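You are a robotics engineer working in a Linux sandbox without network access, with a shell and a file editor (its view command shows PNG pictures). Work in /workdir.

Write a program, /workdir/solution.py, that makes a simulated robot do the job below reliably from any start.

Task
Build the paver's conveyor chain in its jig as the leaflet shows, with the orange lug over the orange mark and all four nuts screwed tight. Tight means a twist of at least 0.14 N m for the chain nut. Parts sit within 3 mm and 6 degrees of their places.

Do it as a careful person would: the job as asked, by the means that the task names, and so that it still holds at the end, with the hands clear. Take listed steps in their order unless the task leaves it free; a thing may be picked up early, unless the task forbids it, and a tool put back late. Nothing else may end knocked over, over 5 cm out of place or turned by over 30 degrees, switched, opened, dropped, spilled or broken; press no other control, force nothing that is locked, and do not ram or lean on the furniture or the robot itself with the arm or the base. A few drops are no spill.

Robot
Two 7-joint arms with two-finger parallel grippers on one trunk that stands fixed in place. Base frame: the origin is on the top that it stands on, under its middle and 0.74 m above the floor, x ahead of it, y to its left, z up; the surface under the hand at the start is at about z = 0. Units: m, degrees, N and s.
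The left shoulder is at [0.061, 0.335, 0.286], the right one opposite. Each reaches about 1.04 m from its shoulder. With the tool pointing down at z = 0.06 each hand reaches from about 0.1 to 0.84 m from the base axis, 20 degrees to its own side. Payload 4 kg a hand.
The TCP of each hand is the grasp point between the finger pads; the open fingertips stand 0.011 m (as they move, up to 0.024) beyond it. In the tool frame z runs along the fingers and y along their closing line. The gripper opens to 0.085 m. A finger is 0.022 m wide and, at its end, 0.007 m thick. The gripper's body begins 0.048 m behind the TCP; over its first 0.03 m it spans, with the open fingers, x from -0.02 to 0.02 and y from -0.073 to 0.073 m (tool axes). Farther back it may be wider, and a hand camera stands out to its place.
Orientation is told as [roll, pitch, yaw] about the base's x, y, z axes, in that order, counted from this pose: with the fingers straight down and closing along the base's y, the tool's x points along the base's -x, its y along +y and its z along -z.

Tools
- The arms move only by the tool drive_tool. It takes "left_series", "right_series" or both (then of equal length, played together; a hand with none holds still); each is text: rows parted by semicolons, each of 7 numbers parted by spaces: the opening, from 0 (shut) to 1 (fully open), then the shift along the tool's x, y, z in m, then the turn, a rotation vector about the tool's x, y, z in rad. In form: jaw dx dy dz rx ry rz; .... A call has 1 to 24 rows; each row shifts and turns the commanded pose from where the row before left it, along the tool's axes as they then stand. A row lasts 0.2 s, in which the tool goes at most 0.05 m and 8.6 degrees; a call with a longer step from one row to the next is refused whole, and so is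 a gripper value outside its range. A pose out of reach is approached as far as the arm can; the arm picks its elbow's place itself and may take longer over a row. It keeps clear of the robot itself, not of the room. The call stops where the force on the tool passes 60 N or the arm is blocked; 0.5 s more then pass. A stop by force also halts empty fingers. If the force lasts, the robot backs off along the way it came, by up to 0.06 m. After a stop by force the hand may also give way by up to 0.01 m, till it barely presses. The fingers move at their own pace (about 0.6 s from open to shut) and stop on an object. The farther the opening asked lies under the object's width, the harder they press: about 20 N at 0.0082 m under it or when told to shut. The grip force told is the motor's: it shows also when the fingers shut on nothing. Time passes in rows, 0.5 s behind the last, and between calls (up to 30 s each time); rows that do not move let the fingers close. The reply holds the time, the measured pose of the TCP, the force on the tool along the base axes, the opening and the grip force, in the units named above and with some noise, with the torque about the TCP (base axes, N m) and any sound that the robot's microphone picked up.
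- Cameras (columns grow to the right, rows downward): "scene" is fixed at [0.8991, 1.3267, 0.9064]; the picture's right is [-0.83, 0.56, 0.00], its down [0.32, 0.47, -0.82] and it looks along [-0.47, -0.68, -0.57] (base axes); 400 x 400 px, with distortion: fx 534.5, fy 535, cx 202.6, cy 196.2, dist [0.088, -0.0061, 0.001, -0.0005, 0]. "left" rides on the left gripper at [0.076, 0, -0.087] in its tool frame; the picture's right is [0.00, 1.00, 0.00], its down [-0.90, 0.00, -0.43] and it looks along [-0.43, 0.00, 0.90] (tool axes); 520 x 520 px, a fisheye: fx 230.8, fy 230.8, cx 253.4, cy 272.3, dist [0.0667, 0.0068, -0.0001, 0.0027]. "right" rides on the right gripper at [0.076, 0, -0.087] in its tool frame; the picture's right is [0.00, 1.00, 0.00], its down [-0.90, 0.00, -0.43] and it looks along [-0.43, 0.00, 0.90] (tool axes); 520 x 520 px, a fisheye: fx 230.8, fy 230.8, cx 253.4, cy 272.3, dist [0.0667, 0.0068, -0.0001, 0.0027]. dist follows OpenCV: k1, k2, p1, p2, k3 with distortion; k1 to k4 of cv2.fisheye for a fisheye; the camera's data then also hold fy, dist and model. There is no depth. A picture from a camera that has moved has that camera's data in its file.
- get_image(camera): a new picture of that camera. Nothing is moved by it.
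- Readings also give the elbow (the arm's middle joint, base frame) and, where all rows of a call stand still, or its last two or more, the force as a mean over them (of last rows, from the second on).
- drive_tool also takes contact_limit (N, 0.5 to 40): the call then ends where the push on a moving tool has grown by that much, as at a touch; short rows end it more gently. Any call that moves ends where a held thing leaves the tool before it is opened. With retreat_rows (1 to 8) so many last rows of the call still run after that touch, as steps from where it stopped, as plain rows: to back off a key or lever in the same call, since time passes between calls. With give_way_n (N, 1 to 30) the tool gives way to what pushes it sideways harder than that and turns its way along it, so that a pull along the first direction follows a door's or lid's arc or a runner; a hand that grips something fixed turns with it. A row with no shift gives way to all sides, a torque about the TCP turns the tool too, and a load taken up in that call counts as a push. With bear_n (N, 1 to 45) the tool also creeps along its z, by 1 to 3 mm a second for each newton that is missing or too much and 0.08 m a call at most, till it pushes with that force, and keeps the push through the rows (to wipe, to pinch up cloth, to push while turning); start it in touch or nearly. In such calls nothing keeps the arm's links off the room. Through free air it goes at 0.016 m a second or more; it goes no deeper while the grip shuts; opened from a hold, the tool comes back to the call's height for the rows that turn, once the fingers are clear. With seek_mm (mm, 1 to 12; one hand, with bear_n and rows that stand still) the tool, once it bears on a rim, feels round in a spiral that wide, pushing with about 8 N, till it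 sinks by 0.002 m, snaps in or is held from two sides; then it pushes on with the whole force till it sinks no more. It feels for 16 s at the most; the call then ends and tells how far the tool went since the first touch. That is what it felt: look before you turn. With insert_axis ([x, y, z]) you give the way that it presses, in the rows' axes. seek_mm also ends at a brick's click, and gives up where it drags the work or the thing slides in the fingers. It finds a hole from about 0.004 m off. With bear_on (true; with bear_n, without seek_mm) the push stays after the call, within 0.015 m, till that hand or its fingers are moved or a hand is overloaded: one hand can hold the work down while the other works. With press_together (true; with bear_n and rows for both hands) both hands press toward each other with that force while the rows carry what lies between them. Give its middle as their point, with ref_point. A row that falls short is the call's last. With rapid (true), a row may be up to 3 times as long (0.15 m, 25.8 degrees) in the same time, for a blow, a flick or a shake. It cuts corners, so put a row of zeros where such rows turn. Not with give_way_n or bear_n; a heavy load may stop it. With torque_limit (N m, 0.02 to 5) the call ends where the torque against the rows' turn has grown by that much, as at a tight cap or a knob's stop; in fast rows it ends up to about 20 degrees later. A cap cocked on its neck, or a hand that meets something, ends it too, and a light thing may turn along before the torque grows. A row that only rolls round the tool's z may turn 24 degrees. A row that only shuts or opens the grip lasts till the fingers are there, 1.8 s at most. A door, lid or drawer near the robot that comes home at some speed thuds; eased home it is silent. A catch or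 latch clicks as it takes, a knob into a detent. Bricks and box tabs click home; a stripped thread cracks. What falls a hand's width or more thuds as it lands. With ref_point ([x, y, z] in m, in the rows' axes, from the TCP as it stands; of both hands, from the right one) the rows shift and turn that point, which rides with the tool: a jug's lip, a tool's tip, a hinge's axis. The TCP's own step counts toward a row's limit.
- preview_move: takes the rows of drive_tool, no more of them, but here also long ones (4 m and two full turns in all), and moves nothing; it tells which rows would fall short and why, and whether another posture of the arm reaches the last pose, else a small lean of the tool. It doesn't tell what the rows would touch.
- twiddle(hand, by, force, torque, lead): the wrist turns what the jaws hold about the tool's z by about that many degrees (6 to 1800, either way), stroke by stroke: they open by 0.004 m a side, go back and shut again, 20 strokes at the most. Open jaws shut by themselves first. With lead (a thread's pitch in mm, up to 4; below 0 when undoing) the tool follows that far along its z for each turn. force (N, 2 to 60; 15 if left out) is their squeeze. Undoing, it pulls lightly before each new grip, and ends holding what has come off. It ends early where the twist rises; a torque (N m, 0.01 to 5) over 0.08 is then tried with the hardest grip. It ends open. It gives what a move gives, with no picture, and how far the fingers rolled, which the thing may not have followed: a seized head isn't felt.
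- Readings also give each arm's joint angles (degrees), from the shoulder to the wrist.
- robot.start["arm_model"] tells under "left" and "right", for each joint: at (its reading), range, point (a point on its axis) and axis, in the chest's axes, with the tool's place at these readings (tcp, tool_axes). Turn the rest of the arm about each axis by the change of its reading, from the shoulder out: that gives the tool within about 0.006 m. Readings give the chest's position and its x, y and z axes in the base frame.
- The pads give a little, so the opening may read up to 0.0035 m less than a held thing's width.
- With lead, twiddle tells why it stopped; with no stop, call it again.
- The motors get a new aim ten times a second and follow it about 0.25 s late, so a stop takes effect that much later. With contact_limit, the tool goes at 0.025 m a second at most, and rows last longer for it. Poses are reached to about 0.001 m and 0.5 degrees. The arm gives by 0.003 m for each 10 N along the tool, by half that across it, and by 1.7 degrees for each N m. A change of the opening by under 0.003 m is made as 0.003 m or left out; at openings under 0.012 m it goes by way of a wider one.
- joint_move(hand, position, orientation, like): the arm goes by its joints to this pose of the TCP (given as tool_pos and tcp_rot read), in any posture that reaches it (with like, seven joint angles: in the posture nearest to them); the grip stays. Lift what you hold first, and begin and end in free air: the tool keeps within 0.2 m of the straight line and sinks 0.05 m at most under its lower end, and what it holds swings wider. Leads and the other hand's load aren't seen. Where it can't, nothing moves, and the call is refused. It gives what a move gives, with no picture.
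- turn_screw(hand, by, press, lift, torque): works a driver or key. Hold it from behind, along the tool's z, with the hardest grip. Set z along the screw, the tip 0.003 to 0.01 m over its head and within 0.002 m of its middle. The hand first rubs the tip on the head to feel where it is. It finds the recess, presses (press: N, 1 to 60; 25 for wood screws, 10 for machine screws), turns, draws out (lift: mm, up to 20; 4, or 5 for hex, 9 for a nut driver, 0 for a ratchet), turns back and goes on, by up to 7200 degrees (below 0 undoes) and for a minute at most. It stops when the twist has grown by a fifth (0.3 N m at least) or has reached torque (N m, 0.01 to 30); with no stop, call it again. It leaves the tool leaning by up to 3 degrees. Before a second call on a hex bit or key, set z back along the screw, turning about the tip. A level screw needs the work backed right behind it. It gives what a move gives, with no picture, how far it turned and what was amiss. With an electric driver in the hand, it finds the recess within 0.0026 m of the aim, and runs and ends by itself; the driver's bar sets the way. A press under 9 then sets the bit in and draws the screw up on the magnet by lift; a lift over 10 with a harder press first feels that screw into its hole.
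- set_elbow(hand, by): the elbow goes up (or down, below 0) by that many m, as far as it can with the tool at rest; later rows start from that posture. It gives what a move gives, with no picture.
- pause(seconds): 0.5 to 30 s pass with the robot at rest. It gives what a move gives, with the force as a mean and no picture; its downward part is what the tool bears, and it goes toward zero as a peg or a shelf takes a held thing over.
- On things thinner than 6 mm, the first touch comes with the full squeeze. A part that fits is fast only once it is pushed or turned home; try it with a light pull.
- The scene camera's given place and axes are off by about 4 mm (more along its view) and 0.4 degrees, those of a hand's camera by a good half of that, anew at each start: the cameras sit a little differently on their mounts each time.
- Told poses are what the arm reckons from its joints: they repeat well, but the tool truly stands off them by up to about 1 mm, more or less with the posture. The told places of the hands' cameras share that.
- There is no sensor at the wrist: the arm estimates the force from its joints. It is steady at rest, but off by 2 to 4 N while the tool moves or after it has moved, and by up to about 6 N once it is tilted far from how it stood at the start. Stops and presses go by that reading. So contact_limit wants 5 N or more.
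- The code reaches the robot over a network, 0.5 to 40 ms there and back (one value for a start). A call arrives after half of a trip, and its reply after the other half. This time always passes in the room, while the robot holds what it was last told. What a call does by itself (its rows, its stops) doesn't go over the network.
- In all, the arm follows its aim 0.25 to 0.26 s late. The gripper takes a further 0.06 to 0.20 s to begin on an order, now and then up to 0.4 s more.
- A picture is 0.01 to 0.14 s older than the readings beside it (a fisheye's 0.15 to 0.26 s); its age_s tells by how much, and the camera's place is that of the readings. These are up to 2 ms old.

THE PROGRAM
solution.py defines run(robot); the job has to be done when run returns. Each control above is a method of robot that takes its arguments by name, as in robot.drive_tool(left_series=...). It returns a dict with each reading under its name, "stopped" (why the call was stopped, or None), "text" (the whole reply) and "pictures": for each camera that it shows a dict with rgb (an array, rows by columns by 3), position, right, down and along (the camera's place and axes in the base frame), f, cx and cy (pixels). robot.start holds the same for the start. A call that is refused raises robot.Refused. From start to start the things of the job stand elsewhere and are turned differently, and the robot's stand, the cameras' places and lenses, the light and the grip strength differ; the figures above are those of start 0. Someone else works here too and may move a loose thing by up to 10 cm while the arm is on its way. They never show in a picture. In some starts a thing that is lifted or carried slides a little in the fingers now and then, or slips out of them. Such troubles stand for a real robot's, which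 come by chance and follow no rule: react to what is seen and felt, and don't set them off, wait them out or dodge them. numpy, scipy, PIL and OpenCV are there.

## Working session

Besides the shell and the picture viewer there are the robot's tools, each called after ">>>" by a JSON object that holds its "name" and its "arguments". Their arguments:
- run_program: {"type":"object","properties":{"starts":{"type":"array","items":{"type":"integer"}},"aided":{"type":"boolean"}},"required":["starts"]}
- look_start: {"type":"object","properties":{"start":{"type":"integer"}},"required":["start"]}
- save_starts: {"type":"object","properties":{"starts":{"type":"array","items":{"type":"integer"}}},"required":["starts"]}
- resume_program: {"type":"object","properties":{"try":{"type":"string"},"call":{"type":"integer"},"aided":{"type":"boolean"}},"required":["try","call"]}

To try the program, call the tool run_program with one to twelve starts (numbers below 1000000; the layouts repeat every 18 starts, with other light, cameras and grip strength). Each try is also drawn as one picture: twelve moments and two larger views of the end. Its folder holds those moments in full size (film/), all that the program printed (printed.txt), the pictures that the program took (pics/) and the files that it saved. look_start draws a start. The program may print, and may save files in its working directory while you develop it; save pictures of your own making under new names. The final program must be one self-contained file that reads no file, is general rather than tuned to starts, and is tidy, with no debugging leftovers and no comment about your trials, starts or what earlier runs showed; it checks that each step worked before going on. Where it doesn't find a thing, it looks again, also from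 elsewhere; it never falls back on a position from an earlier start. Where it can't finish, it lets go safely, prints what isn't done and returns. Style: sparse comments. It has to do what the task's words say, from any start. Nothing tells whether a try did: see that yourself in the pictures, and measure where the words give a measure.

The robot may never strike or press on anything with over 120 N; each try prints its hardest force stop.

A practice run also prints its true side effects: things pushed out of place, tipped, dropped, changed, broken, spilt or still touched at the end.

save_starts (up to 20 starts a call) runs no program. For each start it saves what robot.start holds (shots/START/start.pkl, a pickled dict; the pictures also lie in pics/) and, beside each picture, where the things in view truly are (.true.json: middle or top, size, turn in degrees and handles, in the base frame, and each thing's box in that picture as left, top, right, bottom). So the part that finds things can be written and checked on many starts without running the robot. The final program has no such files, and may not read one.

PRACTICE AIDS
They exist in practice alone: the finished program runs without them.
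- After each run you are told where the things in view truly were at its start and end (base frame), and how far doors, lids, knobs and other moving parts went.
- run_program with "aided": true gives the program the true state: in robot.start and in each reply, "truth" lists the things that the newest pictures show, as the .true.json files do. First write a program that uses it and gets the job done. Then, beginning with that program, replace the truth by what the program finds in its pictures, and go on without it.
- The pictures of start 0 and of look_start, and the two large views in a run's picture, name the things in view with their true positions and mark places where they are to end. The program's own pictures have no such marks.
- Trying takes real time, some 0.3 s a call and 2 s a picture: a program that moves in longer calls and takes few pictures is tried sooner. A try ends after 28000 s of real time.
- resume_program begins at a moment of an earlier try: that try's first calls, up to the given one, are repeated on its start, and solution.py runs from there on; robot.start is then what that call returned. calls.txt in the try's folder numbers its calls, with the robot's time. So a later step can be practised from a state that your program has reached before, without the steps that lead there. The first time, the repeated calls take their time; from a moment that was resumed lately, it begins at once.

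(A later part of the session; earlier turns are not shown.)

>>> {"name": "run_program", "arguments": {"starts": [88,89,90,91,92,93,94,95,96,97,98,99]}}

```text
start 88: the program ran to its end; ended at 1046 s after 778 calls; force stops 0; side effects: none; picture: runs/021_start88/film.png
truly, at the start (base frame, m): pin link middle [0.636, 0.368, 0.032], turned 1.0 degrees; pin link middle [0.512, 0.544, 0.032], turned -51.0 degrees; bushed link middle [0.342, 0.482, 0.019], turned -118.0 degrees; inner side bar middle [0.235, 0.307, 0.016], turned -48.0 degrees; bushed link middle [0.313, 0.362, 0.019], turned 137.0 degrees; inner side bar middle [0.202, 0.242, 0.016], turned -45.0 degrees; bushed link middle [0.471, 0.442, 0.019], turned 152.0 degrees; inner side bar middle [0.138, 0.177, 0.016], turned -46.0 degrees; chain roller middle [0.173, -0.028, 0.013], turned 22.0 degrees; chain roller middle [0.054, -0.119, 0.013], turned -117.0 degrees; chain roller middle [0.393, 0.087, 0.013], turned -80.0 degrees; chain roller middle [0.121, 0.018, 0.013], turned 16.0 degrees; chain roller middle [0.3, 0.02, 0.013], turned -127.0 degrees; chain roller middle [0.212, -0.153, 0.013], turned -40.0 degrees; outer side bar middle [0.088, 0.144, 0.016], turned -43.0 degrees; slat lug bar middle [0.037, 0.093, 0.016], turned -45.0 degrees
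truly, at the end (base frame, m): pin link middle [0.305, 0.171, 0.042], turned -135.0 degrees; pin link middle [0.395, 0.261, 0.042], turned -135.0 degrees; bushed link middle [0.35, 0.216, 0.035], turned -135.0 degrees; inner side bar middle [0.35, 0.216, 0.05], turned 45.0 degrees; bushed link middle [0.439, 0.306, 0.035], turned -135.0 degrees; inner side bar middle [0.44, 0.306, 0.05], turned 45.0 degrees; bushed link middle [0.26, 0.126, 0.035], turned 46.0 degrees; inner side bar middle [0.259, 0.126, 0.05], turned -134.0 degrees; chain roller middle [0.327, 0.194, 0.035], turned -116.0 degrees; chain roller middle [0.416, 0.284, 0.035], turned 39.0 degrees; chain roller middle [0.282, 0.149, 0.035], turned 28.0 degrees; chain roller middle [0.237, 0.103, 0.035], turned -87.0 degrees; chain roller middle [0.462, 0.328, 0.035], turned 76.0 degrees; outer side bar middle [0.305, 0.171, 0.057], turned 46.0 degrees; slat lug bar middle [0.387, 0.269, 0.057], turned -135.0 degrees; chain nut middle [0.417, 0.284, 0.075], turned 29.0 degrees
Trying again: lifting the pin link was stopped (dropped).
Trying again: lifting the bushed link was stopped (dropped).
Trying again: the left arm was stopped on its way: stopped in row 10 (left hand): the held thing left the tool; the commanded pose is now the measured one.
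Trying again: lifting the bushed link was stopped (dropped).
Trying again: the bushed link has moved.
Trying again: lifting the bushed link was stopped (dropped).
Trying again: the left arm was stopped on its way: dropped.
Trying again: the left arm was stopped on its way: dropped.
Trying again: the right arm was stopped on its way: dropped.
Trying again: the left arm was stopped on its way: dropped.
Trying again: the left arm was stopped on its way: dropped.
The chain is built and its nuts are tight.

start 89: the program ran to its end; ended at 1292 s after 899 calls; force stops 0; side effects: none; picture: runs/021_start89/film.png
truly, at the start (base frame, m): pin link middle [0.462, 0.44, 0.032], turned -173.0 degrees; pin link middle [0.684, 0.449, 0.032], turned -60.0 degrees; bushed link middle [0.259, 0.479, 0.019], turned 130.0 degrees; inner side bar middle [0.231, 0.288, 0.016], turned -45.0 degrees; bushed link middle [0.333, 0.379, 0.019], turned -157.0 degrees; inner side bar middle [0.184, 0.241, 0.016], turned -45.0 degrees; bushed link middle [0.187, 0.41, 0.019], turned 17.0 degrees; inner side bar middle [0.138, 0.195, 0.016], turned -45.0 degrees; chain roller middle [0.206, -0.083, 0.013], turned -21.0 degrees; chain roller middle [0.141, -0.028, 0.013], turned 148.0 degrees; chain roller middle [0.355, -0.098, 0.013], turned -16.0 degrees; chain roller middle [0.127, -0.145, 0.013], turned -174.0 degrees; chain roller middle [0.459, 0.167, 0.013], turned -45.0 degrees; chain roller middle [0.01, 0.232, 0.013], turned -119.0 degrees; outer side bar middle [0.091, 0.148, 0.016], turned -45.0 degrees; slat lug bar middle [0.037, 0.093, 0.016], turned -45.0 degrees
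truly, at the end (base frame, m): pin link middle [0.306, 0.171, 0.042], turned 45.0 degrees; pin link middle [0.395, 0.26, 0.042], turned -135.0 degrees; bushed link middle [0.44, 0.305, 0.035], turned -134.0 degrees; inner side bar middle [0.441, 0.305, 0.05], turned 46.0 degrees; bushed link middle [0.351, 0.215, 0.035], turned -135.0 degrees; inner side bar middle [0.26, 0.125, 0.05], turned 44.0 degrees; bushed link middle [0.26, 0.126, 0.035], turned -136.0 degrees; inner side bar middle [0.351, 0.215, 0.05], turned 45.0 degrees; chain roller middle [0.462, 0.328, 0.035], turned 95.0 degrees; chain roller middle [0.329, 0.193, 0.035], turned -109.0 degrees; chain roller middle [0.283, 0.148, 0.035], turned 107.0 degrees; chain roller middle [0.418, 0.282, 0.035], turned -37.0 degrees; chain roller middle [0.373, 0.238, 0.035], turned 28.0 degrees; chain roller middle [0.238, 0.103, 0.035], turned -92.0 degrees; outer side bar middle [0.306, 0.171, 0.057], turned -134.0 degrees; slat lug bar middle [0.388, 0.268, 0.057], turned -135.0 degrees
Trying again: the pin link may not have gone home.
Trying again: the left arm was stopped on its way: dropped.
Trying again: the bushed link is not in the fingers.
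Trying again: lifting the bushed link was stopped (stopped in row 3 (left hand): the held thing left the tool; the commanded pose is now the measured one).
Trying again: the left arm was stopped on its way: stopped in row 6 (left hand): the held thing left the tool; the commanded pose is now the measured one.
Trying again: the roller may not have gone home.
Trying again: lifting the roller was stopped (stopped in row 3 (right hand): the held thing left the tool; the commanded pose is now the measured one).
Trying again: lifting the roller was stopped (dropped).
Trying again: lifting the outer bar was stopped (stopped in row 3 (right hand): the held thing left the tool; the commanded pose is now the measured one).
Trying again: the left arm was stopped on its way: stopped in row 9 (left hand): the held thing left the tool; the commanded pose is now the measured one.
Trying again: lifting the lug bar was stopped (stopped in row 3 (left hand): the held thing left the tool; the commanded pose is now the measured one).
Trying again: the left arm was stopped on its way: dropped.
Trying again: the left arm was stopped on its way: dropped.
Trying again: lifting the nut was stopped (dropped).
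The chain is built and its nuts are tight.

start 90: the program ran to its end; ended at 2421 s after 1561 calls; force stops 0; side effects: none; picture: runs/021_start90/film.png
truly, at the start (base frame, m): pin link middle [0.561, 0.402, 0.032], turned 119.0 degrees; pin link middle [0.615, 0.534, 0.032], turned -87.0 degrees; bushed link middle [0.369, 0.089, 0.019], turned 22.0 degrees; inner side bar middle [0.251, 0.291, 0.016], turned -42.0 degrees; bushed link middle [0.27, 0.552, 0.019], turned 42.0 degrees; inner side bar middle [0.185, 0.241, 0.016], turned -45.0 degrees; bushed link middle [0.332, 0.413, 0.019], turned 152.0 degrees; inner side bar middle [0.138, 0.194, 0.016], turned -45.0 degrees; chain roller middle [0.001, 0.213, 0.013], turned 45.0 degrees; chain roller middle [0.129, 0.001, 0.013], turned 19.0 degrees; chain roller middle [0.298, 0.021, 0.013], turned -134.0 degrees; chain roller middle [0.2, -0.187, 0.013], turned 131.0 degrees; chain roller middle [0.201, -0.078, 0.013], turned -173.0 degrees; chain roller middle [0.175, 0.037, 0.013], turned -49.0 degrees; outer side bar middle [0.091, 0.148, 0.016], turned -45.0 degrees; slat lug bar middle [0.037, 0.093, 0.016], turned -45.0 degrees
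truly, at the end (base frame, m): pin link middle [0.305, 0.17, 0.042], turned 45.0 degrees; pin link middle [0.395, 0.261, 0.042], turned -136.0 degrees; bushed link middle [0.261, 0.125, 0.035], turned 45.0 degrees; inner side bar middle [0.251, 0.291, 0.016], turned -42.0 degrees; bushed link middle [0.35, 0.216, 0.035], turned 45.0 degrees; inner side bar middle [0.185, 0.241, 0.016], turned -45.0 degrees; bushed link middle [0.44, 0.305, 0.035], turned -134.0 degrees; chain roller middle [0.064, -0.01, 0.016], turned -171.0 degrees; chain roller middle [0.283, 0.147, 0.035], turned 82.0 degrees; chain roller middle [0.419, 0.282, 0.035], turned -41.0 degrees; chain roller middle [0.463, 0.327, 0.035], turned -111.0 degrees; chain roller middle [0.373, 0.238, 0.035], turned -65.0 degrees; chain roller middle [0.327, 0.193, 0.035], turned 154.0 degrees; outer side bar middle [0.091, 0.148, 0.016], turned -45.0 degrees; slat lug bar middle [0.037, 0.093, 0.016], turned -45.0 degrees; chain nut middle [0.523, 0.239, 0.005], turned 12.0 degrees
Trying again: lifting the pin link was stopped (dropped).
Trying again: the left arm was stopped on its way: stopped in row 6 (left hand): the held thing left the tool; the commanded pose is now the measured one.
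Trying again: the right arm was stopped on its way: stopped in row 11 (right hand): the held thing left the tool; the commanded pose is now the measured one.
Trying again: the roller can't be taken as it seems to lie.
Trying again: the roller can't be taken as it seems to lie.
Trying again: the left arm was stopped on its way: it fell short.
Trying again: the roller has moved.
Trying again: the roller can't be taken as it seems to lie.
Trying again: there is no way to the roller.
Trying again: the roller has moved.
Trying again: the roller can't be taken as it seems to lie.
Trying again: the left arm was stopped on its way: it fell short.
Trying again: the roller can't be taken as it seems to lie.
Trying again: the roller is not in the fingers.
Trying again: something is in the way of the roller.
Trying again: the roller has moved.
Trying again: the roller can't be taken as it seems to lie.
Trying again: the roller has moved.
Trying again: the roller has moved.
Trying again: the roller can't be taken as it seems to lie.
Trying again: the roller can't be taken as it seems to lie.
Trying again: the roller can't be taken as it seems to lie.
Not done: the roller would not go on. Still to be fitted: roller, inner bar, inner bar, inner bar, outer bar, lug bar, nut, nut, nut, nut.

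start 91: the program ran to its end; ended at 963 s after 704 calls; force stops 0; side effects: none; picture: runs/021_start91/film.png
truly, at the start (base frame, m): pin link middle [0.558, 0.299, 0.032], turned -122.0 degrees; pin link middle [0.497, 0.478, 0.032], turned 52.0 degrees; bushed link middle [0.401, 0.518, 0.019], turned 12.0 degrees; inner side bar middle [0.231, 0.288, 0.016], turned -45.0 degrees; bushed link middle [0.327, 0.425, 0.019], turned -61.0 degrees; inner side bar middle [0.185, 0.241, 0.016], turned -45.0 degrees; bushed link middle [0.669, 0.507, 0.019], turned -8.0 degrees; inner side bar middle [0.138, 0.194, 0.016], turned -45.0 degrees; chain roller middle [0.139, 0.065, 0.013], turned -64.0 degrees; chain roller middle [0.129, -0.03, 0.013], turned -55.0 degrees; chain roller middle [0.281, -0.196, 0.013], turned 84.0 degrees; chain roller middle [0.292, 0.02, 0.013], turned 77.0 degrees; chain roller middle [0.153, -0.131, 0.013], turned 99.0 degrees; chain roller middle [0.234, -0.105, 0.013], turned 134.0 degrees; outer side bar middle [0.091, 0.148, 0.016], turned -45.0 degrees; slat lug bar middle [0.037, 0.093, 0.016], turned -45.0 degrees
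truly, at the end (base frame, m): pin link middle [0.396, 0.261, 0.042], turned -135.0 degrees; pin link middle [0.305, 0.171, 0.042], turned 45.0 degrees; bushed link middle [0.35, 0.216, 0.035], turned 45.0 degrees; inner side bar middle [0.441, 0.305, 0.05], turned 46.0 degrees; bushed link middle [0.26, 0.126, 0.035], turned -135.0 degrees; inner side bar middle [0.26, 0.127, 0.05], turned 45.0 degrees; bushed link middle [0.44, 0.305, 0.035], turned 46.0 degrees; inner side bar middle [0.351, 0.216, 0.05], turned 45.0 degrees; chain roller middle [0.282, 0.149, 0.035], turned -94.0 degrees; chain roller middle [0.237, 0.104, 0.035], turned -25.0 degrees; chain roller middle [0.418, 0.282, 0.035], turned -158.0 degrees; chain roller middle [0.373, 0.238, 0.035], turned 169.0 degrees; chain roller middle [0.463, 0.328, 0.035], turned -142.0 degrees; chain roller middle [0.328, 0.194, 0.035], turned -121.0 degrees; outer side bar middle [0.305, 0.172, 0.057], turned -135.0 degrees; slat lug bar middle [0.388, 0.269, 0.057], turned -135.0 degrees
Trying again: the left arm was stopped on its way: dropped.
Trying again: the left arm was stopped on its way: dropped.
Trying again: lifting the bushed link was stopped (dropped).
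Trying again: the left arm was stopped on its way: dropped.
Trying again: lifting the roller was stopped (dropped).
Trying again: lifting the roller was stopped (dropped).
Trying again: the right arm was stopped on its way: dropped.
The chain is built and its nuts are tight.

start 92: the program ran to its end; ended at 2256 s after 2352 calls; force stops 0; side effects: none; picture: runs/021_start92/film.png
truly, at the start (base frame, m): pin link middle [0.357, 0.557, 0.032], turned -127.0 degrees; pin link middle [0.338, 0.364, 0.032], turned 14.0 degrees; bushed link middle [0.234, 0.432, 0.019], turned 57.0 degrees; inner side bar middle [0.231, 0.288, 0.016], turned -45.0 degrees; bushed link middle [0.606, 0.498, 0.019], turned 136.0 degrees; inner side bar middle [0.185, 0.241, 0.016], turned -45.0 degrees; bushed link middle [0.466, 0.179, 0.019], turned 43.0 degrees; inner side bar middle [0.131, 0.187, 0.016], turned -44.0 degrees; chain roller middle [0.11, 0.027, 0.013], turned -119.0 degrees; chain roller middle [0.327, 0.045, 0.013], turned -11.0 degrees; chain roller middle [0.19, -0.033, 0.013], turned -124.0 degrees; chain roller middle [0.397, 0.127, 0.013], turned 41.0 degrees; chain roller middle [0.076, -0.089, 0.013], turned -55.0 degrees; chain roller middle [0.365, -0.077, 0.013], turned 138.0 degrees; outer side bar middle [0.091, 0.148, 0.016], turned -45.0 degrees; slat lug bar middle [0.037, 0.093, 0.016], turned -45.0 degrees
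truly, at the end (base frame, m): pin link middle [0.395, 0.26, 0.042], turned -135.0 degrees; pin link middle [0.305, 0.17, 0.042], turned 45.0 degrees; bushed link middle [0.44, 0.306, 0.035], turned 45.0 degrees; inner side bar middle [0.44, 0.306, 0.05], turned 45.0 degrees; bushed link middle [0.351, 0.215, 0.035], turned -135.0 degrees; inner side bar middle [0.351, 0.215, 0.05], turned 45.0 degrees; bushed link middle [0.26, 0.126, 0.035], turned -136.0 degrees; inner side bar middle [0.26, 0.126, 0.05], turned -136.0 degrees; chain roller middle [0.283, 0.148, 0.035], turned -77.0 degrees; chain roller middle [0.463, 0.328, 0.035], turned 81.0 degrees; chain roller middle [0.418, 0.283, 0.035], turned -16.0 degrees; chain roller middle [0.237, 0.104, 0.035], turned -63.0 degrees; chain roller middle [0.373, 0.238, 0.035], turned 101.0 degrees; chain roller middle [0.328, 0.193, 0.035], turned -60.0 degrees; outer side bar middle [0.305, 0.171, 0.057], turned -135.0 degrees; slat lug bar middle [0.387, 0.268, 0.057], turned -134.0 degrees
Trying again: lifting the pin link was stopped (stopped in row 3 (left hand): the held thing left the tool; the commanded pose is now the measured one).
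Trying again: the bushed link is not in the fingers.
Trying again: the left arm was stopped on its way: stopped in row 9 (left hand): the held thing left the tool; the commanded pose is now the measured one.
Trying again: lifting the roller was stopped (dropped).
Trying again: the left arm was stopped on its way: dropped.
Trying again: the inner bar is not in the fingers.
Trying again: lifting the inner bar was stopped (dropped).
Trying again: lifting the inner bar was stopped (dropped).
Trying again: the right arm was stopped on its way: stopped in row 6 (right hand): the held thing left the tool; the commanded pose is now the measured one.
Trying again: lifting the outer bar was stopped (dropped).
Trying again: lifting the lug bar was stopped (stopped in row 3 (right hand): the held thing left the tool; the commanded pose is now the measured one).
Trying again: the left arm was stopped on its way: dropped.
Trying again: the left arm was stopped on its way: dropped.
Trying again: the left arm was stopped on its way: dropped.
Trying again: lifting the nut was stopped (dropped).
Trying again: the left arm was stopped on its way: it fell short.
Trying again: the nut does not go on.
The chain is built and its nuts are tight.

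start 93: the program ran to its end; ended at 1500 s after 964 calls; force stops 0; side effects: none; picture: runs/021_start93/film.png
truly, at the start (base frame, m): pin link middle [0.413, 0.625, 0.032], turned 74.0 degrees; pin link middle [0.721, 0.364, 0.032], turned 74.0 degrees; bushed link middle [0.286, 0.383, 0.019], turned -65.0 degrees; inner side bar middle [0.231, 0.288, 0.016], turned -45.0 degrees; bushed link middle [0.566, 0.486, 0.019], turned -114.0 degrees; inner side bar middle [0.196, 0.237, 0.016], turned -46.0 degrees; bushed link middle [0.286, 0.525, 0.019], turned 131.0 degrees; inner side bar middle [0.122, 0.193, 0.016], turned -45.0 degrees; chain roller middle [0.328, 0.053, 0.013], turned -73.0 degrees; chain roller middle [0.273, -0.019, 0.013], turned 22.0 degrees; chain roller middle [0.47, 0.228, 0.013], turned 132.0 degrees; chain roller middle [0.116, -0.038, 0.013], turned -130.0 degrees; chain roller middle [0.249, -0.104, 0.013], turned -95.0 degrees; chain roller middle [0.095, 0.021, 0.013], turned -111.0 degrees; outer side bar middle [0.095, 0.136, 0.016], turned -47.0 degrees; slat lug bar middle [0.037, 0.093, 0.016], turned -45.0 degrees
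truly, at the end (base frame, m): pin link middle [0.305, 0.17, 0.042], turned -135.0 degrees; pin link middle [0.395, 0.261, 0.042], turned 45.0 degrees; bushed link middle [0.26, 0.125, 0.035], turned 44.0 degrees; inner side bar middle [0.346, 0.296, 0.01], turned 45.0 degrees; bushed link middle [0.351, 0.216, 0.035], turned -135.0 degrees; inner side bar middle [0.441, 0.306, 0.05], turned 45.0 degrees; bushed link middle [0.44, 0.306, 0.035], turned -134.0 degrees; inner side bar middle [0.351, 0.215, 0.05], turned 45.0 degrees; chain roller middle [0.374, 0.238, 0.035], turned 14.0 degrees; chain roller middle [0.328, 0.193, 0.035], turned 130.0 degrees; chain roller middle [0.463, 0.328, 0.035], turned -131.0 degrees; chain roller middle [0.283, 0.147, 0.035], turned -40.0 degrees; chain roller middle [0.419, 0.283, 0.035], turned 14.0 degrees; chain roller middle [0.237, 0.103, 0.035], turned 116.0 degrees; outer side bar middle [0.095, 0.136, 0.016], turned -47.0 degrees; slat lug bar middle [0.037, 0.093, 0.016], turned -45.0 degrees
Trying again: the left arm was stopped on its way: stopped in row 4 (left hand): the held thing left the tool; the commanded pose is now the measured one.
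Trying again: the left arm was stopped on its way: dropped.
Trying again: lifting the pin link was stopped (dropped).
Trying again: the left arm was stopped on its way: dropped.
Trying again: lifting the bushed link was stopped (dropped).
Trying again: lifting the bushed link was stopped (stopped in row 3 (left hand): the held thing left the tool; the commanded pose is now the measured one).
Trying again: lifting the bushed link was stopped (dropped).
Trying again: the left arm was stopped on its way: dropped.
Trying again: lifting the inner bar was stopped (dropped).
Trying again: the left arm was stopped on its way: dropped.
Not done: the inner bar would not go on. Still to be fitted: inner bar, outer bar, lug bar, nut, nut, nut, nut.

start 94: the program ran to its end; ended at 1063 s after 776 calls; force stops 0; side effects: none; picture: runs/021_start94/film.png
truly, at the start (base frame, m): pin link middle [0.51, 0.259, 0.032], turned -139.0 degrees; pin link middle [0.528, 0.531, 0.032], turned 107.0 degrees; bushed link middle [0.261, 0.417, 0.019], turned -45.0 degrees; inner side bar middle [0.231, 0.288, 0.016], turned -45.0 degrees; bushed link middle [0.386, 0.446, 0.019], turned -39.0 degrees; inner side bar middle [0.184, 0.241, 0.016], turned -45.0 degrees; bushed link middle [0.358, 0.559, 0.019], turned -138.0 degrees; inner side bar middle [0.138, 0.195, 0.016], turned -45.0 degrees; chain roller middle [0.146, 0.064, 0.013], turned -170.0 degrees; chain roller middle [0.18, -0.194, 0.013], turned 123.0 degrees; chain roller middle [0.314, -0.061, 0.013], turned -15.0 degrees; chain roller middle [0.183, -0.022, 0.013], turned 42.0 degrees; chain roller middle [0.14, -0.083, 0.013], turned -44.0 degrees; chain roller middle [0.316, 0.047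, 0.013], turned 180.0 degrees; outer side bar middle [0.091, 0.148, 0.016], turned -45.0 degrees; slat lug bar middle [0.037, 0.093, 0.016], turned -45.0 degrees
truly, at the end (base frame, m): pin link middle [0.304, 0.171, 0.042], turned -135.0 degrees; pin link middle [0.395, 0.26, 0.042], turned 45.0 degrees; bushed link middle [0.44, 0.305, 0.035], turned 45.0 degrees; inner side bar middle [0.44, 0.305, 0.05], turned 45.0 degrees; bushed link middle [0.35, 0.215, 0.035], turned 44.0 degrees; inner side bar middle [0.26, 0.126, 0.05], turned 46.0 degrees; bushed link middle [0.26, 0.126, 0.035], turned 46.0 degrees; inner side bar middle [0.35, 0.215, 0.05], turned 44.0 degrees; chain roller middle [0.327, 0.193, 0.035], turned -37.0 degrees; chain roller middle [0.462, 0.327, 0.035], turned -115.0 degrees; chain roller middle [0.237, 0.103, 0.035], turned -13.0 degrees; chain roller middle [0.417, 0.283, 0.035], turned 74.0 degrees; chain roller middle [0.282, 0.149, 0.035], turned -118.0 degrees; outer side bar middle [0.304, 0.171, 0.057], turned -135.0 degrees; slat lug bar middle [0.387, 0.268, 0.057], turned -135.0 degrees; chain nut middle [0.282, 0.148, 0.075], turned 165.0 degrees
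Trying again: the bushed link may not have gone home.
Trying again: the left arm was stopped on its way: dropped.
Trying again: lifting the bushed link was stopped (dropped).
Trying again: the left arm was stopped on its way: dropped.
Trying again: lifting the roller was stopped (dropped).
Trying again: lifting the roller was stopped (dropped).
Trying again: the right arm was stopped on its way: dropped.
Trying again: lifting the lug bar was stopped (stopped in row 3 (right hand): the held thing left the tool; the commanded pose is now the measured one).
Trying again: the left arm was stopped on its way: dropped.
Trying again: lifting the nut was stopped (dropped).
The chain is built and its nuts are tight.

start 95: the program ran to its end; ended at 1391 s after 962 calls; force stops 0; side effects: none; picture: runs/021_start95/film.png
truly, at the start (base frame, m): pin link middle [0.295, 0.349, 0.032], turned -61.0 degrees; pin link middle [0.572, 0.463, 0.032], turned 120.0 degrees; bushed link middle [0.426, 0.495, 0.019], turned 53.0 degrees; inner side bar middle [0.231, 0.288, 0.016], turned -45.0 degrees; bushed link middle [0.299, 0.49, 0.019], turned 14.0 degrees; inner side bar middle [0.187, 0.244, 0.016], turned -44.0 degrees; bushed link middle [0.408, 0.661, 0.019], turned 60.0 degrees; inner side bar middle [0.138, 0.195, 0.016], turned -45.0 degrees; chain roller middle [0.262, -0.084, 0.013], turned 6.0 degrees; chain roller middle [0.257, 0.012, 0.013], turned 113.0 degrees; chain roller middle [0.166, -0.074, 0.013], turned 75.0 degrees; chain roller middle [0.321, -0.132, 0.013], turned 3.0 degrees; chain roller middle [0.158, 0.041, 0.013], turned -112.0 degrees; chain roller middle [0.029, 0.235, 0.013], turned -21.0 degrees; outer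 side bar middle [0.091, 0.148, 0.016], turned -45.0 degrees; slat lug bar middle [0.037, 0.093, 0.016], turned -45.0 degrees
truly, at the end (base frame, m): pin link middle [0.306, 0.171, 0.042], turned -135.0 degrees; pin link middle [0.395, 0.261, 0.042], turned 45.0 degrees; bushed link middle [0.261, 0.126, 0.035], turned -136.0 degrees; inner side bar middle [0.441, 0.305, 0.05], turned 46.0 degrees; bushed link middle [0.351, 0.216, 0.035], turned 45.0 degrees; inner side bar middle [0.261, 0.126, 0.05], turned 44.0 degrees; bushed link middle [0.44, 0.305, 0.035], turned 46.0 degrees; inner side bar middle [0.35, 0.216, 0.05], turned 45.0 degrees; chain roller middle [0.329, 0.194, 0.035], turned 114.0 degrees; chain roller middle [0.463, 0.328, 0.035], turned -143.0 degrees; chain roller middle [0.284, 0.148, 0.035], turned -177.0 degrees; chain roller middle [0.238, 0.104, 0.035], turned -53.0 degrees; outer side bar middle [0.305, 0.171, 0.057], turned 44.0 degrees; slat lug bar middle [0.388, 0.268, 0.057], turned -135.0 degrees; chain nut middle [0.283, 0.149, 0.075], turned -15.0 degrees; chain nut middle [0.328, 0.193, 0.075], turned -120.0 degrees
Trying again: the left arm was stopped on its way: dropped.
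Trying again: the left arm was stopped on its way: dropped.
Trying again: lifting the roller was stopped (dropped).
Trying again: the left arm was stopped on its way: dropped.
Trying again: there is no way to the roller.
Trying again: there is no way to the roller.
Trying again: there is no way to the roller.
Trying again: the right arm was stopped on its way: dropped.
Trying again: lifting the nut was stopped (dropped).
Trying again: lifting the nut was stopped (dropped).
Trying again: lifting the nut was stopped (dropped).
The chain is built and its nuts are tight.

start 96: the program ran to its end; ended at 1057 s after 744 calls; force stops 0; side effects: none; picture: runs/021_start96/film.png
truly, at the start (base frame, m): pin link middle [0.471, 0.487, 0.032], turned 124.0 degrees; pin link middle [0.572, 0.548, 0.032], turned 179.0 degrees; bushed link middle [0.34, 0.422, 0.019], turned 19.0 degrees; inner side bar middle [0.231, 0.288, 0.016], turned -45.0 degrees; bushed link middle [0.208, 0.443, 0.019], turned -144.0 degrees; inner side bar middle [0.194, 0.233, 0.016], turned -46.0 degrees; bushed link middle [0.378, 0.58, 0.019], turned -77.0 degrees; inner side bar middle [0.138, 0.194, 0.016], turned -45.0 degrees; chain roller middle [0.429, 0.171, 0.013], turned 155.0 degrees; chain roller middle [0.3, 0.02, 0.013], turned -12.0 degrees; chain roller middle [0.22, -0.142, 0.013], turned -131.0 degrees; chain roller middle [0.186, 0.01, 0.013], turned -13.0 degrees; chain roller middle [0.403, 0.119, 0.013], turned -134.0 degrees; outer side bar middle [0.091, 0.148, 0.016], turned -45.0 degrees; slat lug bar middle [0.037, 0.093, 0.016], turned -45.0 degrees; chain nut middle [0.149, 0.343, 0.005], turned 76.0 degrees
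truly, at the end (base frame, m): pin link middle [0.395, 0.26, 0.042], turned 45.0 degrees; pin link middle [0.305, 0.171, 0.042], turned 45.0 degrees; bushed link middle [0.35, 0.216, 0.035], turned 45.0 degrees; inner side bar middle [0.35, 0.215, 0.05], turned 45.0 degrees; bushed link middle [0.26, 0.126, 0.035], turned 45.0 degrees; inner side bar middle [0.44, 0.305, 0.05], turned 45.0 degrees; bushed link middle [0.44, 0.305, 0.035], turned -135.0 degrees; inner side bar middle [0.259, 0.126, 0.05], turned 45.0 degrees; chain roller middle [0.282, 0.149, 0.035], turned -143.0 degrees; chain roller middle [0.418, 0.283, 0.035], turned 80.0 degrees; chain roller middle [0.237, 0.104, 0.035], turned 24.0 degrees; chain roller middle [0.463, 0.328, 0.035], turned 97.0 degrees; chain roller middle [0.328, 0.193, 0.035], turned -28.0 degrees; outer side bar middle [0.305, 0.171, 0.057], turned -135.0 degrees; slat lug bar middle [0.387, 0.268, 0.057], turned -135.0 degrees; chain nut middle [0.282, 0.149, 0.075], turned 46.0 degrees
Trying again: lifting the pin link was stopped (dropped).
Trying again: the roller is not in the fingers.
Trying again: the left arm was stopped on its way: dropped.
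Trying again: lifting the roller was stopped (dropped).
Trying again: the right arm was stopped on its way: dropped.
Trying again: the left arm was stopped on its way: dropped.
Trying again: lifting the lug bar was stopped (dropped).
Trying again: lifting the lug bar was stopped (dropped).
The chain is built and its nuts are tight.

start 97: the program ran to its end; ended at 1192 s after 849 calls; force stops 0; side effects: none; picture: runs/021_start97/film.png
truly, at the start (base frame, m): pin link middle [0.364, 0.583, 0.032], turned 71.0 degrees; pin link middle [0.616, 0.519, 0.032], turned -33.0 degrees; bushed link middle [0.252, 0.401, 0.019], turned 117.0 degrees; inner side bar middle [0.246, 0.301, 0.016], turned -46.0 degrees; bushed link middle [0.379, 0.437, 0.019], turned -41.0 degrees; inner side bar middle [0.185, 0.241, 0.016], turned -45.0 degrees; bushed link middle [0.569, 0.372, 0.019], turned -53.0 degrees; inner side bar middle [0.138, 0.194, 0.016], turned -45.0 degrees; chain roller middle [0.344, 0.311, 0.013], turned -80.0 degrees; chain roller middle [0.028, -0.084, 0.013], turned 53.0 degrees; chain roller middle [0.318, 0.071, 0.013], turned -16.0 degrees; chain roller middle [0.314, -0.114, 0.013], turned 12.0 degrees; chain roller middle [0.243, -0.02, 0.013], turned -127.0 degrees; chain roller middle [0.389, 0.127, 0.013], turned -93.0 degrees; outer side bar middle [0.091, 0.148, 0.016], turned -45.0 degrees; slat lug bar middle [0.037, 0.093, 0.016], turned -45.0 degrees
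truly, at the end (base frame, m): pin link middle [0.306, 0.171, 0.042], turned 45.0 degrees; pin link middle [0.395, 0.261, 0.042], turned -135.0 degrees; bushed link middle [0.26, 0.126, 0.035], turned 44.0 degrees; inner side bar middle [0.441, 0.305, 0.05], turned 46.0 degrees; bushed link middle [0.44, 0.306, 0.035], turned 46.0 degrees; inner side bar middle [0.26, 0.126, 0.05], turned 44.0 degrees; bushed link middle [0.35, 0.216, 0.035], turned 45.0 degrees; inner side bar middle [0.351, 0.216, 0.05], turned 45.0 degrees; chain roller middle [0.463, 0.329, 0.035], turned 6.0 degrees; chain roller middle [0.237, 0.104, 0.035], turned 22.0 degrees; chain roller middle [0.373, 0.239, 0.035], turned 76.0 degrees; chain roller middle [0.283, 0.148, 0.035], turned 135.0 degrees; chain roller middle [0.418, 0.283, 0.035], turned -20.0 degrees; chain roller middle [0.328, 0.194, 0.035], turned -16.0 degrees; outer side bar middle [0.305, 0.171, 0.057], turned -135.0 degrees; slat lug bar middle [0.388, 0.269, 0.057], turned -135.0 degrees
Trying again: lifting the pin link was stopped (dropped).
Trying again: lifting the bushed link was stopped (dropped).
Trying again: the left arm was stopped on its way: dropped.
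Trying again: lifting the outer bar was stopped (stopped in row 3 (right hand): the held thing left the tool; the commanded pose is now the measured one).
Trying again: lifting the lug bar was stopped (dropped).
Trying again: the lug bar is not in the fingers.
Trying again: lifting the lug bar was stopped (stopped in row 3 (left hand): the held thing left the tool; the commanded pose is now the measured one).
Trying again: the left arm was stopped on its way: dropped.
Trying again: the left arm was stopped on its way: dropped.
Trying again: the nut has slid in the fingers.
Trying again: the nut has slid in the fingers.
Trying again: the left arm was stopped on its way: dropped.
The chain is built and its nuts are tight.

start 98: the program ran to its end; ended at 1330 s after 899 calls; force stops 0; side effects: none; picture: runs/021_start98/film.png
truly, at the start (base frame, m): pin link middle [0.568, 0.323, 0.032], turned -128.0 degrees; pin link middle [0.526, 0.504, 0.032], turned -54.0 degrees; bushed link middle [0.421, 0.609, 0.019], turned -78.0 degrees; inner side bar middle [0.231, 0.288, 0.016], turned -45.0 degrees; bushed link middle [0.317, 0.348, 0.019], turned 46.0 degrees; inner side bar middle [0.175, 0.234, 0.016], turned -45.0 degrees; bushed link middle [0.244, 0.513, 0.019], turned 42.0 degrees; inner side bar middle [0.138, 0.195, 0.016], turned -45.0 degrees; chain roller middle [0.152, 0.356, 0.013], turned 96.0 degrees; chain roller middle [0.292, 0.002, 0.013], turned -106.0 degrees; chain roller middle [0.169, -0.083, 0.013], turned 112.0 degrees; chain roller middle [0.167, 0.025, 0.013], turned 110.0 degrees; chain roller middle [0.375, -0.127, 0.013], turned -138.0 degrees; chain roller middle [0.093, -0.009, 0.013], turned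 47.0 degrees; outer side bar middle [0.107, 0.148, 0.016], turned -44.0 degrees; slat lug bar middle [0.037, 0.093, 0.016], turned -45.0 degrees
truly, at the end (base frame, m): pin link middle [0.305, 0.171, 0.042], turned -135.0 degrees; pin link middle [0.395, 0.26, 0.042], turned -135.0 degrees; bushed link middle [0.35, 0.215, 0.035], turned -135.0 degrees; inner side bar middle [0.44, 0.305, 0.05], turned 46.0 degrees; bushed link middle [0.26, 0.126, 0.035], turned -135.0 degrees; inner side bar middle [0.35, 0.215, 0.05], turned 45.0 degrees; bushed link middle [0.44, 0.305, 0.035], turned 46.0 degrees; inner side bar middle [0.26, 0.126, 0.05], turned 46.0 degrees; chain roller middle [0.282, 0.149, 0.035], turned -177.0 degrees; chain roller middle [0.462, 0.328, 0.035], turned -130.0 degrees; chain roller middle [0.418, 0.283, 0.035], turned -126.0 degrees; chain roller middle [0.328, 0.193, 0.035], turned -4.0 degrees; chain roller middle [0.237, 0.104, 0.035], turned 105.0 degrees; outer side bar middle [0.305, 0.171, 0.057], turned -136.0 degrees; slat lug bar middle [0.387, 0.268, 0.057], turned -136.0 degrees; chain nut middle [0.327, 0.193, 0.075], turned -179.0 degrees
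Trying again: lifting the bushed link was stopped (dropped).
Trying again: lifting the bushed link was stopped (dropped).
Trying again: lifting the roller was stopped (dropped).
Trying again: lifting the roller was stopped (dropped).
Trying again: lifting the roller was stopped (dropped).
Trying again: lifting the roller was stopped (dropped).
Trying again: the right arm was stopped on its way: dropped.
The chain is built and its nuts are tight.

start 99: the program ran to its end; ended at 849 s after 639 calls; force stops 0; side effects: none; picture: runs/021_start99/film.png
truly, at the start (base frame, m): pin link middle [0.359, 0.593, 0.032], turned -148.0 degrees; pin link middle [0.63, 0.584, 0.032], turned 69.0 degrees; bushed link middle [0.29, 0.414, 0.019], turned -109.0 degrees; inner side bar middle [0.219, 0.292, 0.016], turned -46.0 degrees; bushed link middle [0.711, 0.397, 0.019], turned 83.0 degrees; inner side bar middle [0.185, 0.241, 0.016], turned -45.0 degrees; bushed link middle [0.408, 0.454, 0.019], turned -36.0 degrees; inner side bar middle [0.138, 0.194, 0.016], turned -45.0 degrees; chain roller middle [0.184, 0.451, 0.013], turned 154.0 degrees; chain roller middle [0.18, 0.009, 0.013], turned 175.0 degrees; chain roller middle [0.166, -0.085, 0.013], turned -18.0 degrees; chain roller middle [0.08, -0.097, 0.013], turned -2.0 degrees; chain roller middle [0.283, -0.049, 0.013], turned 168.0 degrees; chain roller middle [0.355, -0.18, 0.013], turned 125.0 degrees; outer side bar middle [0.094, 0.152, 0.016], turned -44.0 degrees; slat lug bar middle [0.037, 0.093, 0.016], turned -45.0 degrees
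truly, at the end (base frame, m): pin link middle [0.305, 0.171, 0.042], turned 45.0 degrees; pin link middle [0.396, 0.261, 0.042], turned 45.0 degrees; bushed link middle [0.26, 0.126, 0.035], turned 44.0 degrees; inner side bar middle [0.351, 0.215, 0.05], turned 45.0 degrees; bushed link middle [0.44, 0.305, 0.035], turned 45.0 degrees; inner side bar middle [0.261, 0.126, 0.05], turned 44.0 degrees; bushed link middle [0.351, 0.215, 0.035], turned 45.0 degrees; inner side bar middle [0.441, 0.306, 0.05], turned 46.0 degrees; chain roller middle [0.237, 0.104, 0.035], turned 70.0 degrees; chain roller middle [0.418, 0.283, 0.035], turned 104.0 degrees; chain roller middle [0.328, 0.193, 0.035], turned 133.0 degrees; chain roller middle [0.462, 0.328, 0.035], turned -89.0 degrees; chain roller middle [0.283, 0.148, 0.035], turned -99.0 degrees; outer side bar middle [0.305, 0.17, 0.057], turned -135.0 degrees; slat lug bar middle [0.388, 0.268, 0.057], turned -135.0 degrees; chain nut middle [0.418, 0.283, 0.075], turned -90.0 degrees
Trying again: the left arm was stopped on its way: dropped.
Trying again: the left arm was stopped on its way: dropped.
Trying again: the inner bar may not have gone home.
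Trying again: lifting the nut was stopped (dropped).
The chain is built and its nuts are tight.
```

```bash
cd /workdir; echo == 93; awk '/STEP 13 /{p=1} p' runs/021_start93/dbg.txt | grep "TROUBLE\|HUNT\|stray\|plan \|PUT DOWN\|NO WAY\|FORCED\|drive" | sed 's/array//; s/  */ /g' | cut -c1-170 | head -40; echo == 90;  awk '/STEP 10 /{p=1} p' runs/021_start90/dbg.txt | grep "TROUBLE\|HUNT\|stray\|plan \|PUT DOWN\|FORCED\|STOP" | sed 's/array//; s/  */ /g' | cut -c1-150 | head -45
```

```text
== 93
 827.0 plan left [230.71 219.76 0. ] tilt 0 cost 11.2 pitch 20 pinch 2 DRAG [-0.01 -0.04 0. ] 
 836.3 drive 10 z 26.8 miss [-0.37 -0.38 5.98] [ 0.07 -0.07 0.03] F [-1.3 -1.4 1.4] w 0.0 STOP stopped in row 8 (left hand): the force on the tool changed by as much as w
 838.6 drive 9 z 32.8 miss [-0.44 3.61 -0.8 ] [ 0.34 -0.06 0.1 ] F [ 0.5 5.1 13.1] w 0.0 
 839.8 drive 3 z 115.8 miss [-0.92 -0.4 -4.18] [-0.45 -0.25 0.15] F [-0.5 -0.9 -1.8] w 0.0 
 839.8 HUNT inner bar [220.25 181.16 0. ]
 852.5 stray inner bar [220.25 181.16 0. ] [116, 117, 118] (([218.71, 185.71, -0. ]), 'tilt 0', 'score 1.24')
 852.5 plan right [218.71 185.71 -0. ] tilt 0 cost 4.8 pitch 0 pinch 2 DRAG [0.03 0.03 0. ] 
 874.2 drive 10 z 26.3 miss [-1.41 1.09 3.62] [0.07 0.21 0.03] F [-0.4 1.1 1.6] w 0.0 STOP stopped in row 10 (right hand): the force on the tool changed by as much as was
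 876.5 drive 9 z 29.9 miss [-1.5 0.83 0.1 ] [0. 0. 0.] F [-3.8 -2. 9.7] w 0.0 
 878.4 drive 3 z 114.3 miss [-0.05 -0.98 -6.71] [0. 0. 0.] F [0.8 0.9 0.6] w 0.0 STOP it fell short
 878.4 HUNT inner bar [247.01 213.98 -0. ]
 892.4 stray inner bar [247.01 213.98 -0. ] [119, 120, 121] (([246.32, 215.2 , -0. ]), 'tilt 0', 'score 1.29')
 892.4 plan right [246.32 215.2 -0. ] tilt 0 cost 4.2 pitch 0 pinch 2 DRAG [0.03 0.03 0. ] 
 911.8 drive 10 z 26.3 miss [ 0.28 -0. 3.72] [ 0.07 -0.07 0.17] F [-1.2 1.8 1. ] w 0.0 STOP stopped in row 10 (right hand): the force on the tool changed by as much as wa
 914.1 drive 9 z 30.0 miss [-0.17 2.1 -0.4 ] [ 0.21 -0.07 0.1 ] F [-1.3 -0.5 10.1] w 0.0 
 915.2 drive 3 z 114.3 miss [-0.28 -1.15 -5.1 ] [-0.04 -0.04 -0.05] F [-0.2 0.7 -1.1] w 0.0 
 915.2 HUNT inner bar [274.69 243.4 -0. ]
 928.0 stray inner bar [274.69 243.4 -0. ] [122, 123, 124] (([275.08, 245.09, -0. ]), 'tilt 0', 'score 1.30')
 928.0 plan right [275.08 245.09 -0. ] tilt 0 cost 4.2 pitch 0 pinch 2 DRAG [0.03 0.03 0. ] 
 946.7 drive 10 z 26.3 miss [-0.08 -0.09 3.62] [-0.35 -0.07 -0.06] F [-1.3 0. 1.3] w 0.0 STOP stopped in row 10 (right hand): the force on the tool changed by as much as 
 949.0 drive 9 z 29.9 miss [-0.05 1.38 0. ] [ 0.28 -0. 0. ] F [-1.6 -2.9 9.7] w 0.0 
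 950.2 drive 3 z 114.3 miss [ 0.27 -1.71 -7.31] [0.07 0.07 0. ] F [0.6 1. 0.2] w 0.0 STOP it fell short
 950.2 HUNT inner bar [303.43 273.31 -0. ]
 961.3 stray inner bar [303.43 273.31 -0. ] [125, 126, 127] (([303.45, 274.5 , -0. ]), 'tilt 0', 'score 1.30')
 961.3 plan right [303.45 274.5 -0. ] tilt 0 cost 4.7 pitch 0 pinch 2 DRAG [-0.03 -0.03 0. ] 
 977.0 drive 10 z 26.3 miss [-0.05 -0.1 3.62] [0. 0. 0.06] F [-0.6 -1.8 5.7] w 0.0 
 978.3 drive 3 z 114.3 miss [0.25 0.11 0.62] [ 0.07 -0.07 0.05] F [-0.6 0.7 -0.3] w 0.0 
 978.3 HUNT inner bar [274.99 246.4 -0. ]
 992.1 stray inner bar [274.99 246.4 -0. ] [128, 129, 130] (([303.8 , 274.74, -0. ]), 'tilt 0', 'score 1.30')
 992.1 plan left [303.8 274.74 -0. ] tilt 0 cost 5.1 pitch 20 pinch 2 DRAG [-0.03 -0.03 0. ] 
1012.5 drive 10 z 26.8 miss [ 0.66 -0.44 5.38] [-0.06 0.34 -0.08] F [-1.6 -0.8 3.3] w 0.0 STOP stopped in row 8 (left hand): the force on the tool changed by as much as w
1014.8 drive 9 z 32.2 miss [0.64 2.33 0. ] [ 0.13 -0.27 0.1 ] F [-0.4 3.8 11.1] w 0.0 
1015.9 drive 3 z 115.8 miss [-1.58 0.26 -3.47] [-0.08 -0.28 0.05] F [-1.7 -0.7 -3.2] w 0.0 
1015.9 HUNT inner bar [275.36 246.61 -0. ]
1028.8 stray inner bar [275.36 246.61 -0. ] [131, 132, 133] (([274.62, 248.17, -0. ]), 'tilt 0', 'score 1.26')
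1028.8 plan left [274.62 248.17 -0. ] tilt 0 cost 5.4 pitch 20 pinch 2 DRAG [-0.03 -0.03 0. ] 
1045.9 drive 10 z 26.8 miss [-0.83 -0.24 5.48] [ 0.17 -0.25 -0.07] F [-2.6 -1. 0.5] w 0.0 STOP stopped in row 8 (left hand): the force on the tool changed by as much as w
1048.2 drive 9 z 32.3 miss [ 0.15 2.92 -0.3 ] [0.05 0.21 0.07] F [ 1.7 1.7 13.6] w 0.0 
1049.4 drive 3 z 115.8 miss [-1.03 0.26 -4.48] [-0.15 -0.04 -0.1 ] F [-0.6 -2.4 -1.1] w 0.0 
1049.4 HUNT inner bar [246.18 220.05 -0. ]
== 90
 475.2 plan right [ 2.91 212.93 0. ] tilt 0 cost 1.0 pitch 0 pinch 0 
 498.3 drive 11 z 117.3 miss [-20.51 11.63 0.6 ] [-0.06 -0.22 8.16] F [-0.7 -0.6 -0.6] w 0.0 STOP stopped in row 11 (right hand): the held thing left 
 498.3 TROUBLE in travel : the right arm was stopped on its way: stopped in row 11 (right hand): the held thing left the tool; the commanded pose is n
 499.4 HUNT roller [207. 61.6 117.9]
 513.3 stray roller [207. 61.6 117.9] [80, 81, 82] (([60.55, 2.41, 15.93]), 'tilt 90', 'score 1.09')
 513.3 TROUBLE in choose : the roller can't be taken as it seems to lie
 513.3 HUNT roller [60.55 2.41 15.93]
 533.5 stray roller [60.55 2.41 15.93] [83, 84, 85] (([ 64.94, -22.4 , 15.93]), 'tilt 90', 'score 0.76')
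 555.7 stray roller [60.55 2.41 15.93] [86, 87, 88] (([-100.67, -5.25, 28.93]), 'tilt 90', 'score 0.69')
 588.5 stray roller [ 117.16 -115.91 -0.39] [89, 90, 91] (([ 65.25, -23.76, 15.93]), 'tilt 90', 'score 1.09')
 588.5 TROUBLE in choose : the roller can't be taken as it seems to lie
 588.5 HUNT roller [ 65.25 -23.76 15.93]
 614.0 drive 55 z 220.0 miss [276.15 544.98 73.1 ] [ -0.04 -0.23 -111.29] F [-0.6 1.6 -0.8] w 85.1 STOP it fell short
 614.0 TROUBLE in travel : the left arm was stopped on its way: it fell short
 614.0 HUNT roller [ 65.25 -23.76 15.93]
 647.4 stray roller [ 65.25 -23.76 15.93] [94, 95, 96] (([ 65.68, -23.75, 15.93]), 'tilt 90', 'score 0.88')
 647.4 stray lug bar [ 65.25 -23.76 15.93] [94, 95, 96] (([ 45.72, 100.07, 13. ]), 'tilt 0', 'score 0.96')
 674.5 stray roller [ 65.25 -23.76 15.93] [97, 98, 99] (([69.11, 99.48, 24.14]), 'tilt 70', 'score 0.91')
 674.5 stray lug bar [ 65.25 -23.76 15.93] [97, 98, 99] (([ 45.34, 100.67, 13. ]), 'tilt 0', 'score 0.83')
 674.5 plan right [69.11 99.48 24.14] tilt 70 cost 6.0 pitch 30 pinch 0 STAGING
 722.3 TROUBLE in fetch : the roller has moved
 722.3 HUNT roller [69.11 99.48 24.14]
 736.7 stray roller [69.11 99.48 24.14] [101, 102, 103] (([60.69, 1.9 , 15.93]), 'tilt 90', 'score 0.88')
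 760.1 stray roller [69.11 99.48 24.14] [104, 105, 106] (([ 52.81, -13.43, 15.93]), 'tilt 90', 'score 0.82')
 782.8 stray roller [-58.93 61.55 -0.39] [107, 108, 109] (([-23.44, -2.65, 15.93]), 'tilt 90', 'score 0.84')
 782.8 TROUBLE in choose : the roller can't be taken as it seems to lie
 782.8 HUNT roller [-23.44 -2.65 15.93]
 808.3 stray roller [-23.44 -2.65 15.93] [110, 111, 112] (([-20.58, -19.73, 15.93]), 'tilt 90', 'score 0.81')
 829.1 stray roller [-23.44 -2.65 15.93] [113, 114, 115] (([-216.14, 44.65, 28.93]), 'tilt 90', 'score 0.93')
 829.1 plan right [-216.14 44.65 28.93] tilt 90 cost 5.6 pitch 50 pinch 0 STAGING
 829.1 TROUBLE in fetch : there is no way to the roller
 829.1 plan left [-211.91 69.29 28.93] tilt 90 cost 6.1 pitch 50 pinch 0 STAGING
 887.2 TROUBLE in fetch : the roller has moved
 887.2 HUNT roller [-211.91 69.29 28.93]
 922.5 stray roller [-211.91 69.29 28.93] [117, 118, 119] (([-15.72, 70.75, 16.15]), 'tilt 62', 'score 0.78')
 942.5 stray roller [-211.91 69.29 28.93] [120, 121, 122] (([-20.63, 57. , 15.93]), 'tilt 90', 'score 0.60')
 981.8 stray roller [-58.93 61.55 -0.39] [123, 124, 125] (([-21.03, -27.75, 15.93]), 'tilt 90', 'score 0.87')
1005.4 stray roller [111.44 230.59 -0.39] [126, 127, 128] (([70.99, -9.4 , 28.93]), 'tilt 90', 'score 0.84')
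1044.9 stray roller [ 117.16 -115.91 -0.39] [129, 130, 131] (([ 65.6 , -23.05, 15.93]), 'tilt 90', 'score 1.13')
1044.9 TROUBLE in choose : the roller can't be taken as it seems to lie
1044.9 HUNT roller [ 65.6 -23.05 15.93]
1059.4 drive 15 z 150.0 miss [-0.2 0.05 0.9 ] [0. 0. 2.39] F [ 1.5 2.2 -1.2] w 85.1 STOP it fell short
1059.4 TROUBLE in travel : the left arm was stopped on its way: it fell short
1059.4 HUNT roller [ 65.6 -23.05 15.93]
1077.0 stray roller [ 65.6 -23.05 15.93] [133, 134, 135] (([ 64.98, -23.68, 15.93]), 'tilt 90', 'score 0.88')
```

```bash
cd /workdir; echo == 92; awk '/STEP 16 /{p=1} p' runs/021_start92/dbg.txt | grep "TROUBLE\|HUNT\|stray\|plan \|PUT DOWN\|FORCED\|STOP it\|STEP" | sed 's/array//; s/  */ /g' | cut -c1-150 | head -60; grep -c preview runs/021_start92/dbg.txt
```

```text
== 92
1683.5 STEP 16 nut 1.5 0.06 call 1057
1683.5 plan left [377.25 652.1 -0. ] tilt 0 cost 0.9 pitch 0 pinch 0 
1708.3 STEP 17 nut 0.5 0.06 call 1074
1708.3 plan left [627.24 578.13 -0. ] tilt 0 cost 0.9 pitch 0 pinch 0 
1723.6 FORCED DROP nut [321.7 219.3 115.6]
1723.6 TROUBLE in travel : the left arm was stopped on its way: dropped
1724.8 HUNT nut [321.7 219.3 115.6]
1737.4 stray nut [321.7 219.3 115.6] [195, 196, 197] (([308.17, 339.39, -0. ]), 'tilt 0', 'score 1.17')
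1737.4 stray nut [321.7 219.3 115.6] [195, 196, 197] (([397.57, 245.84, 60.05]), 'tilt 8', 'score 1.22')
1737.4 plan left [397.57 245.84 60.05] tilt 8 cost 4.5 pitch 10 pinch 0 STAGING
1770.2 PUT DOWN nut [504.96 215.23 0. ]
1770.2 plan left [504.96 215.23 0. ] tilt 0 cost 0.9 pitch 0 pinch 0 
1782.8 FORCED DROP nut [321.3 220.4 116.7]
1782.8 TROUBLE in travel : the left arm was stopped on its way: dropped
1783.7 HUNT nut [321.3 220.4 116.7]
1796.3 stray nut [321.3 220.4 116.7] [201, 202, 203] (([433.04, 203.7 , -0. ]), 'tilt 0', 'score 1.22')
1796.3 plan left [433.04 203.7 -0. ] tilt 0 cost 1.4 pitch 0 pinch 0 
1820.1 STEP 18 nut -0.5 0.06 call 1154
1820.1 plan left [379.77 440.63 -0. ] tilt 0 cost 0.9 pitch 0 pinch 0 
1835.5 FORCED DROP nut [273.5 188.8 115.5]
1835.5 TROUBLE in travel : the left arm was stopped on its way: dropped
1836.7 HUNT nut [273.5 188.8 115.5]
1849.3 stray nut [273.5 188.8 115.5] [209, 210, 211] (([289.1 , 236.62, 9.5 ]), 'tilt 90', 'score 1.30')
1849.3 plan right [289.1 236.62 9.5 ] tilt 90 cost 12.2 pitch 80 pinch 1 STAGING
1888.1 PUT DOWN nut [307.97 338.18 -0. ]
1888.1 HUNT nut [410.8 116.3 31.6]
1909.9 stray nut [410.8 116.3 31.6] [213, 214, 215] (([416.79, 129.45, 9.5 ]), 'tilt 90', 'score 1.22')
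1909.9 plan left [307.97 338.18 -0. ] tilt 0 cost 1.5 pitch 0 pinch 0 
1935.3 STEP 19 nut -1.5 0.06 call 1225
1935.3 plan left [416.79 129.45 9.5 ] tilt 90 cost 7.8 pitch 80 pinch 1 STAGING
1965.8 PUT DOWN nut [576.56 285.44 0. ]
1965.8 plan left [576.56 285.44 0. ] tilt 0 cost 0.9 pitch 0 pinch 0 
1982.7 FORCED DROP nut [577. 286.2 116.2]
1982.7 TROUBLE in fetch : lifting the nut was stopped (dropped)
1983.8 HUNT nut [577. 286.2 116.2]
2009.6 drive 97 z 170.0 miss [ -83.88 -250.69 0.3 ] [ -7.43 -28.36 1.55] F [-0.1 -0.8 -1.1] w 85.3 STOP it fell short
2009.6 TROUBLE in travel : the left arm was stopped on its way: it fell short
2009.6 HUNT nut [577. 286.2 116.2]
2056.0 stray nut [577. 286.2 116.2] [224, 225, 226, 227, 228] (([579.9 , 286.51, 4.31]), 'tilt 2', 'score 1.09')
2056.0 plan left [579.9 286.51 4.31] tilt 2 cost 1.4 pitch 0 pinch 0 
2109.6 PUT DOWN nut [591.07 299.74 0. ]
2153.3 TROUBLE in mount : the nut does not go on
2153.3 plan left [591.07 299.74 0. ] tilt 0 cost 1.9 pitch 0 pinch 0 
959
```

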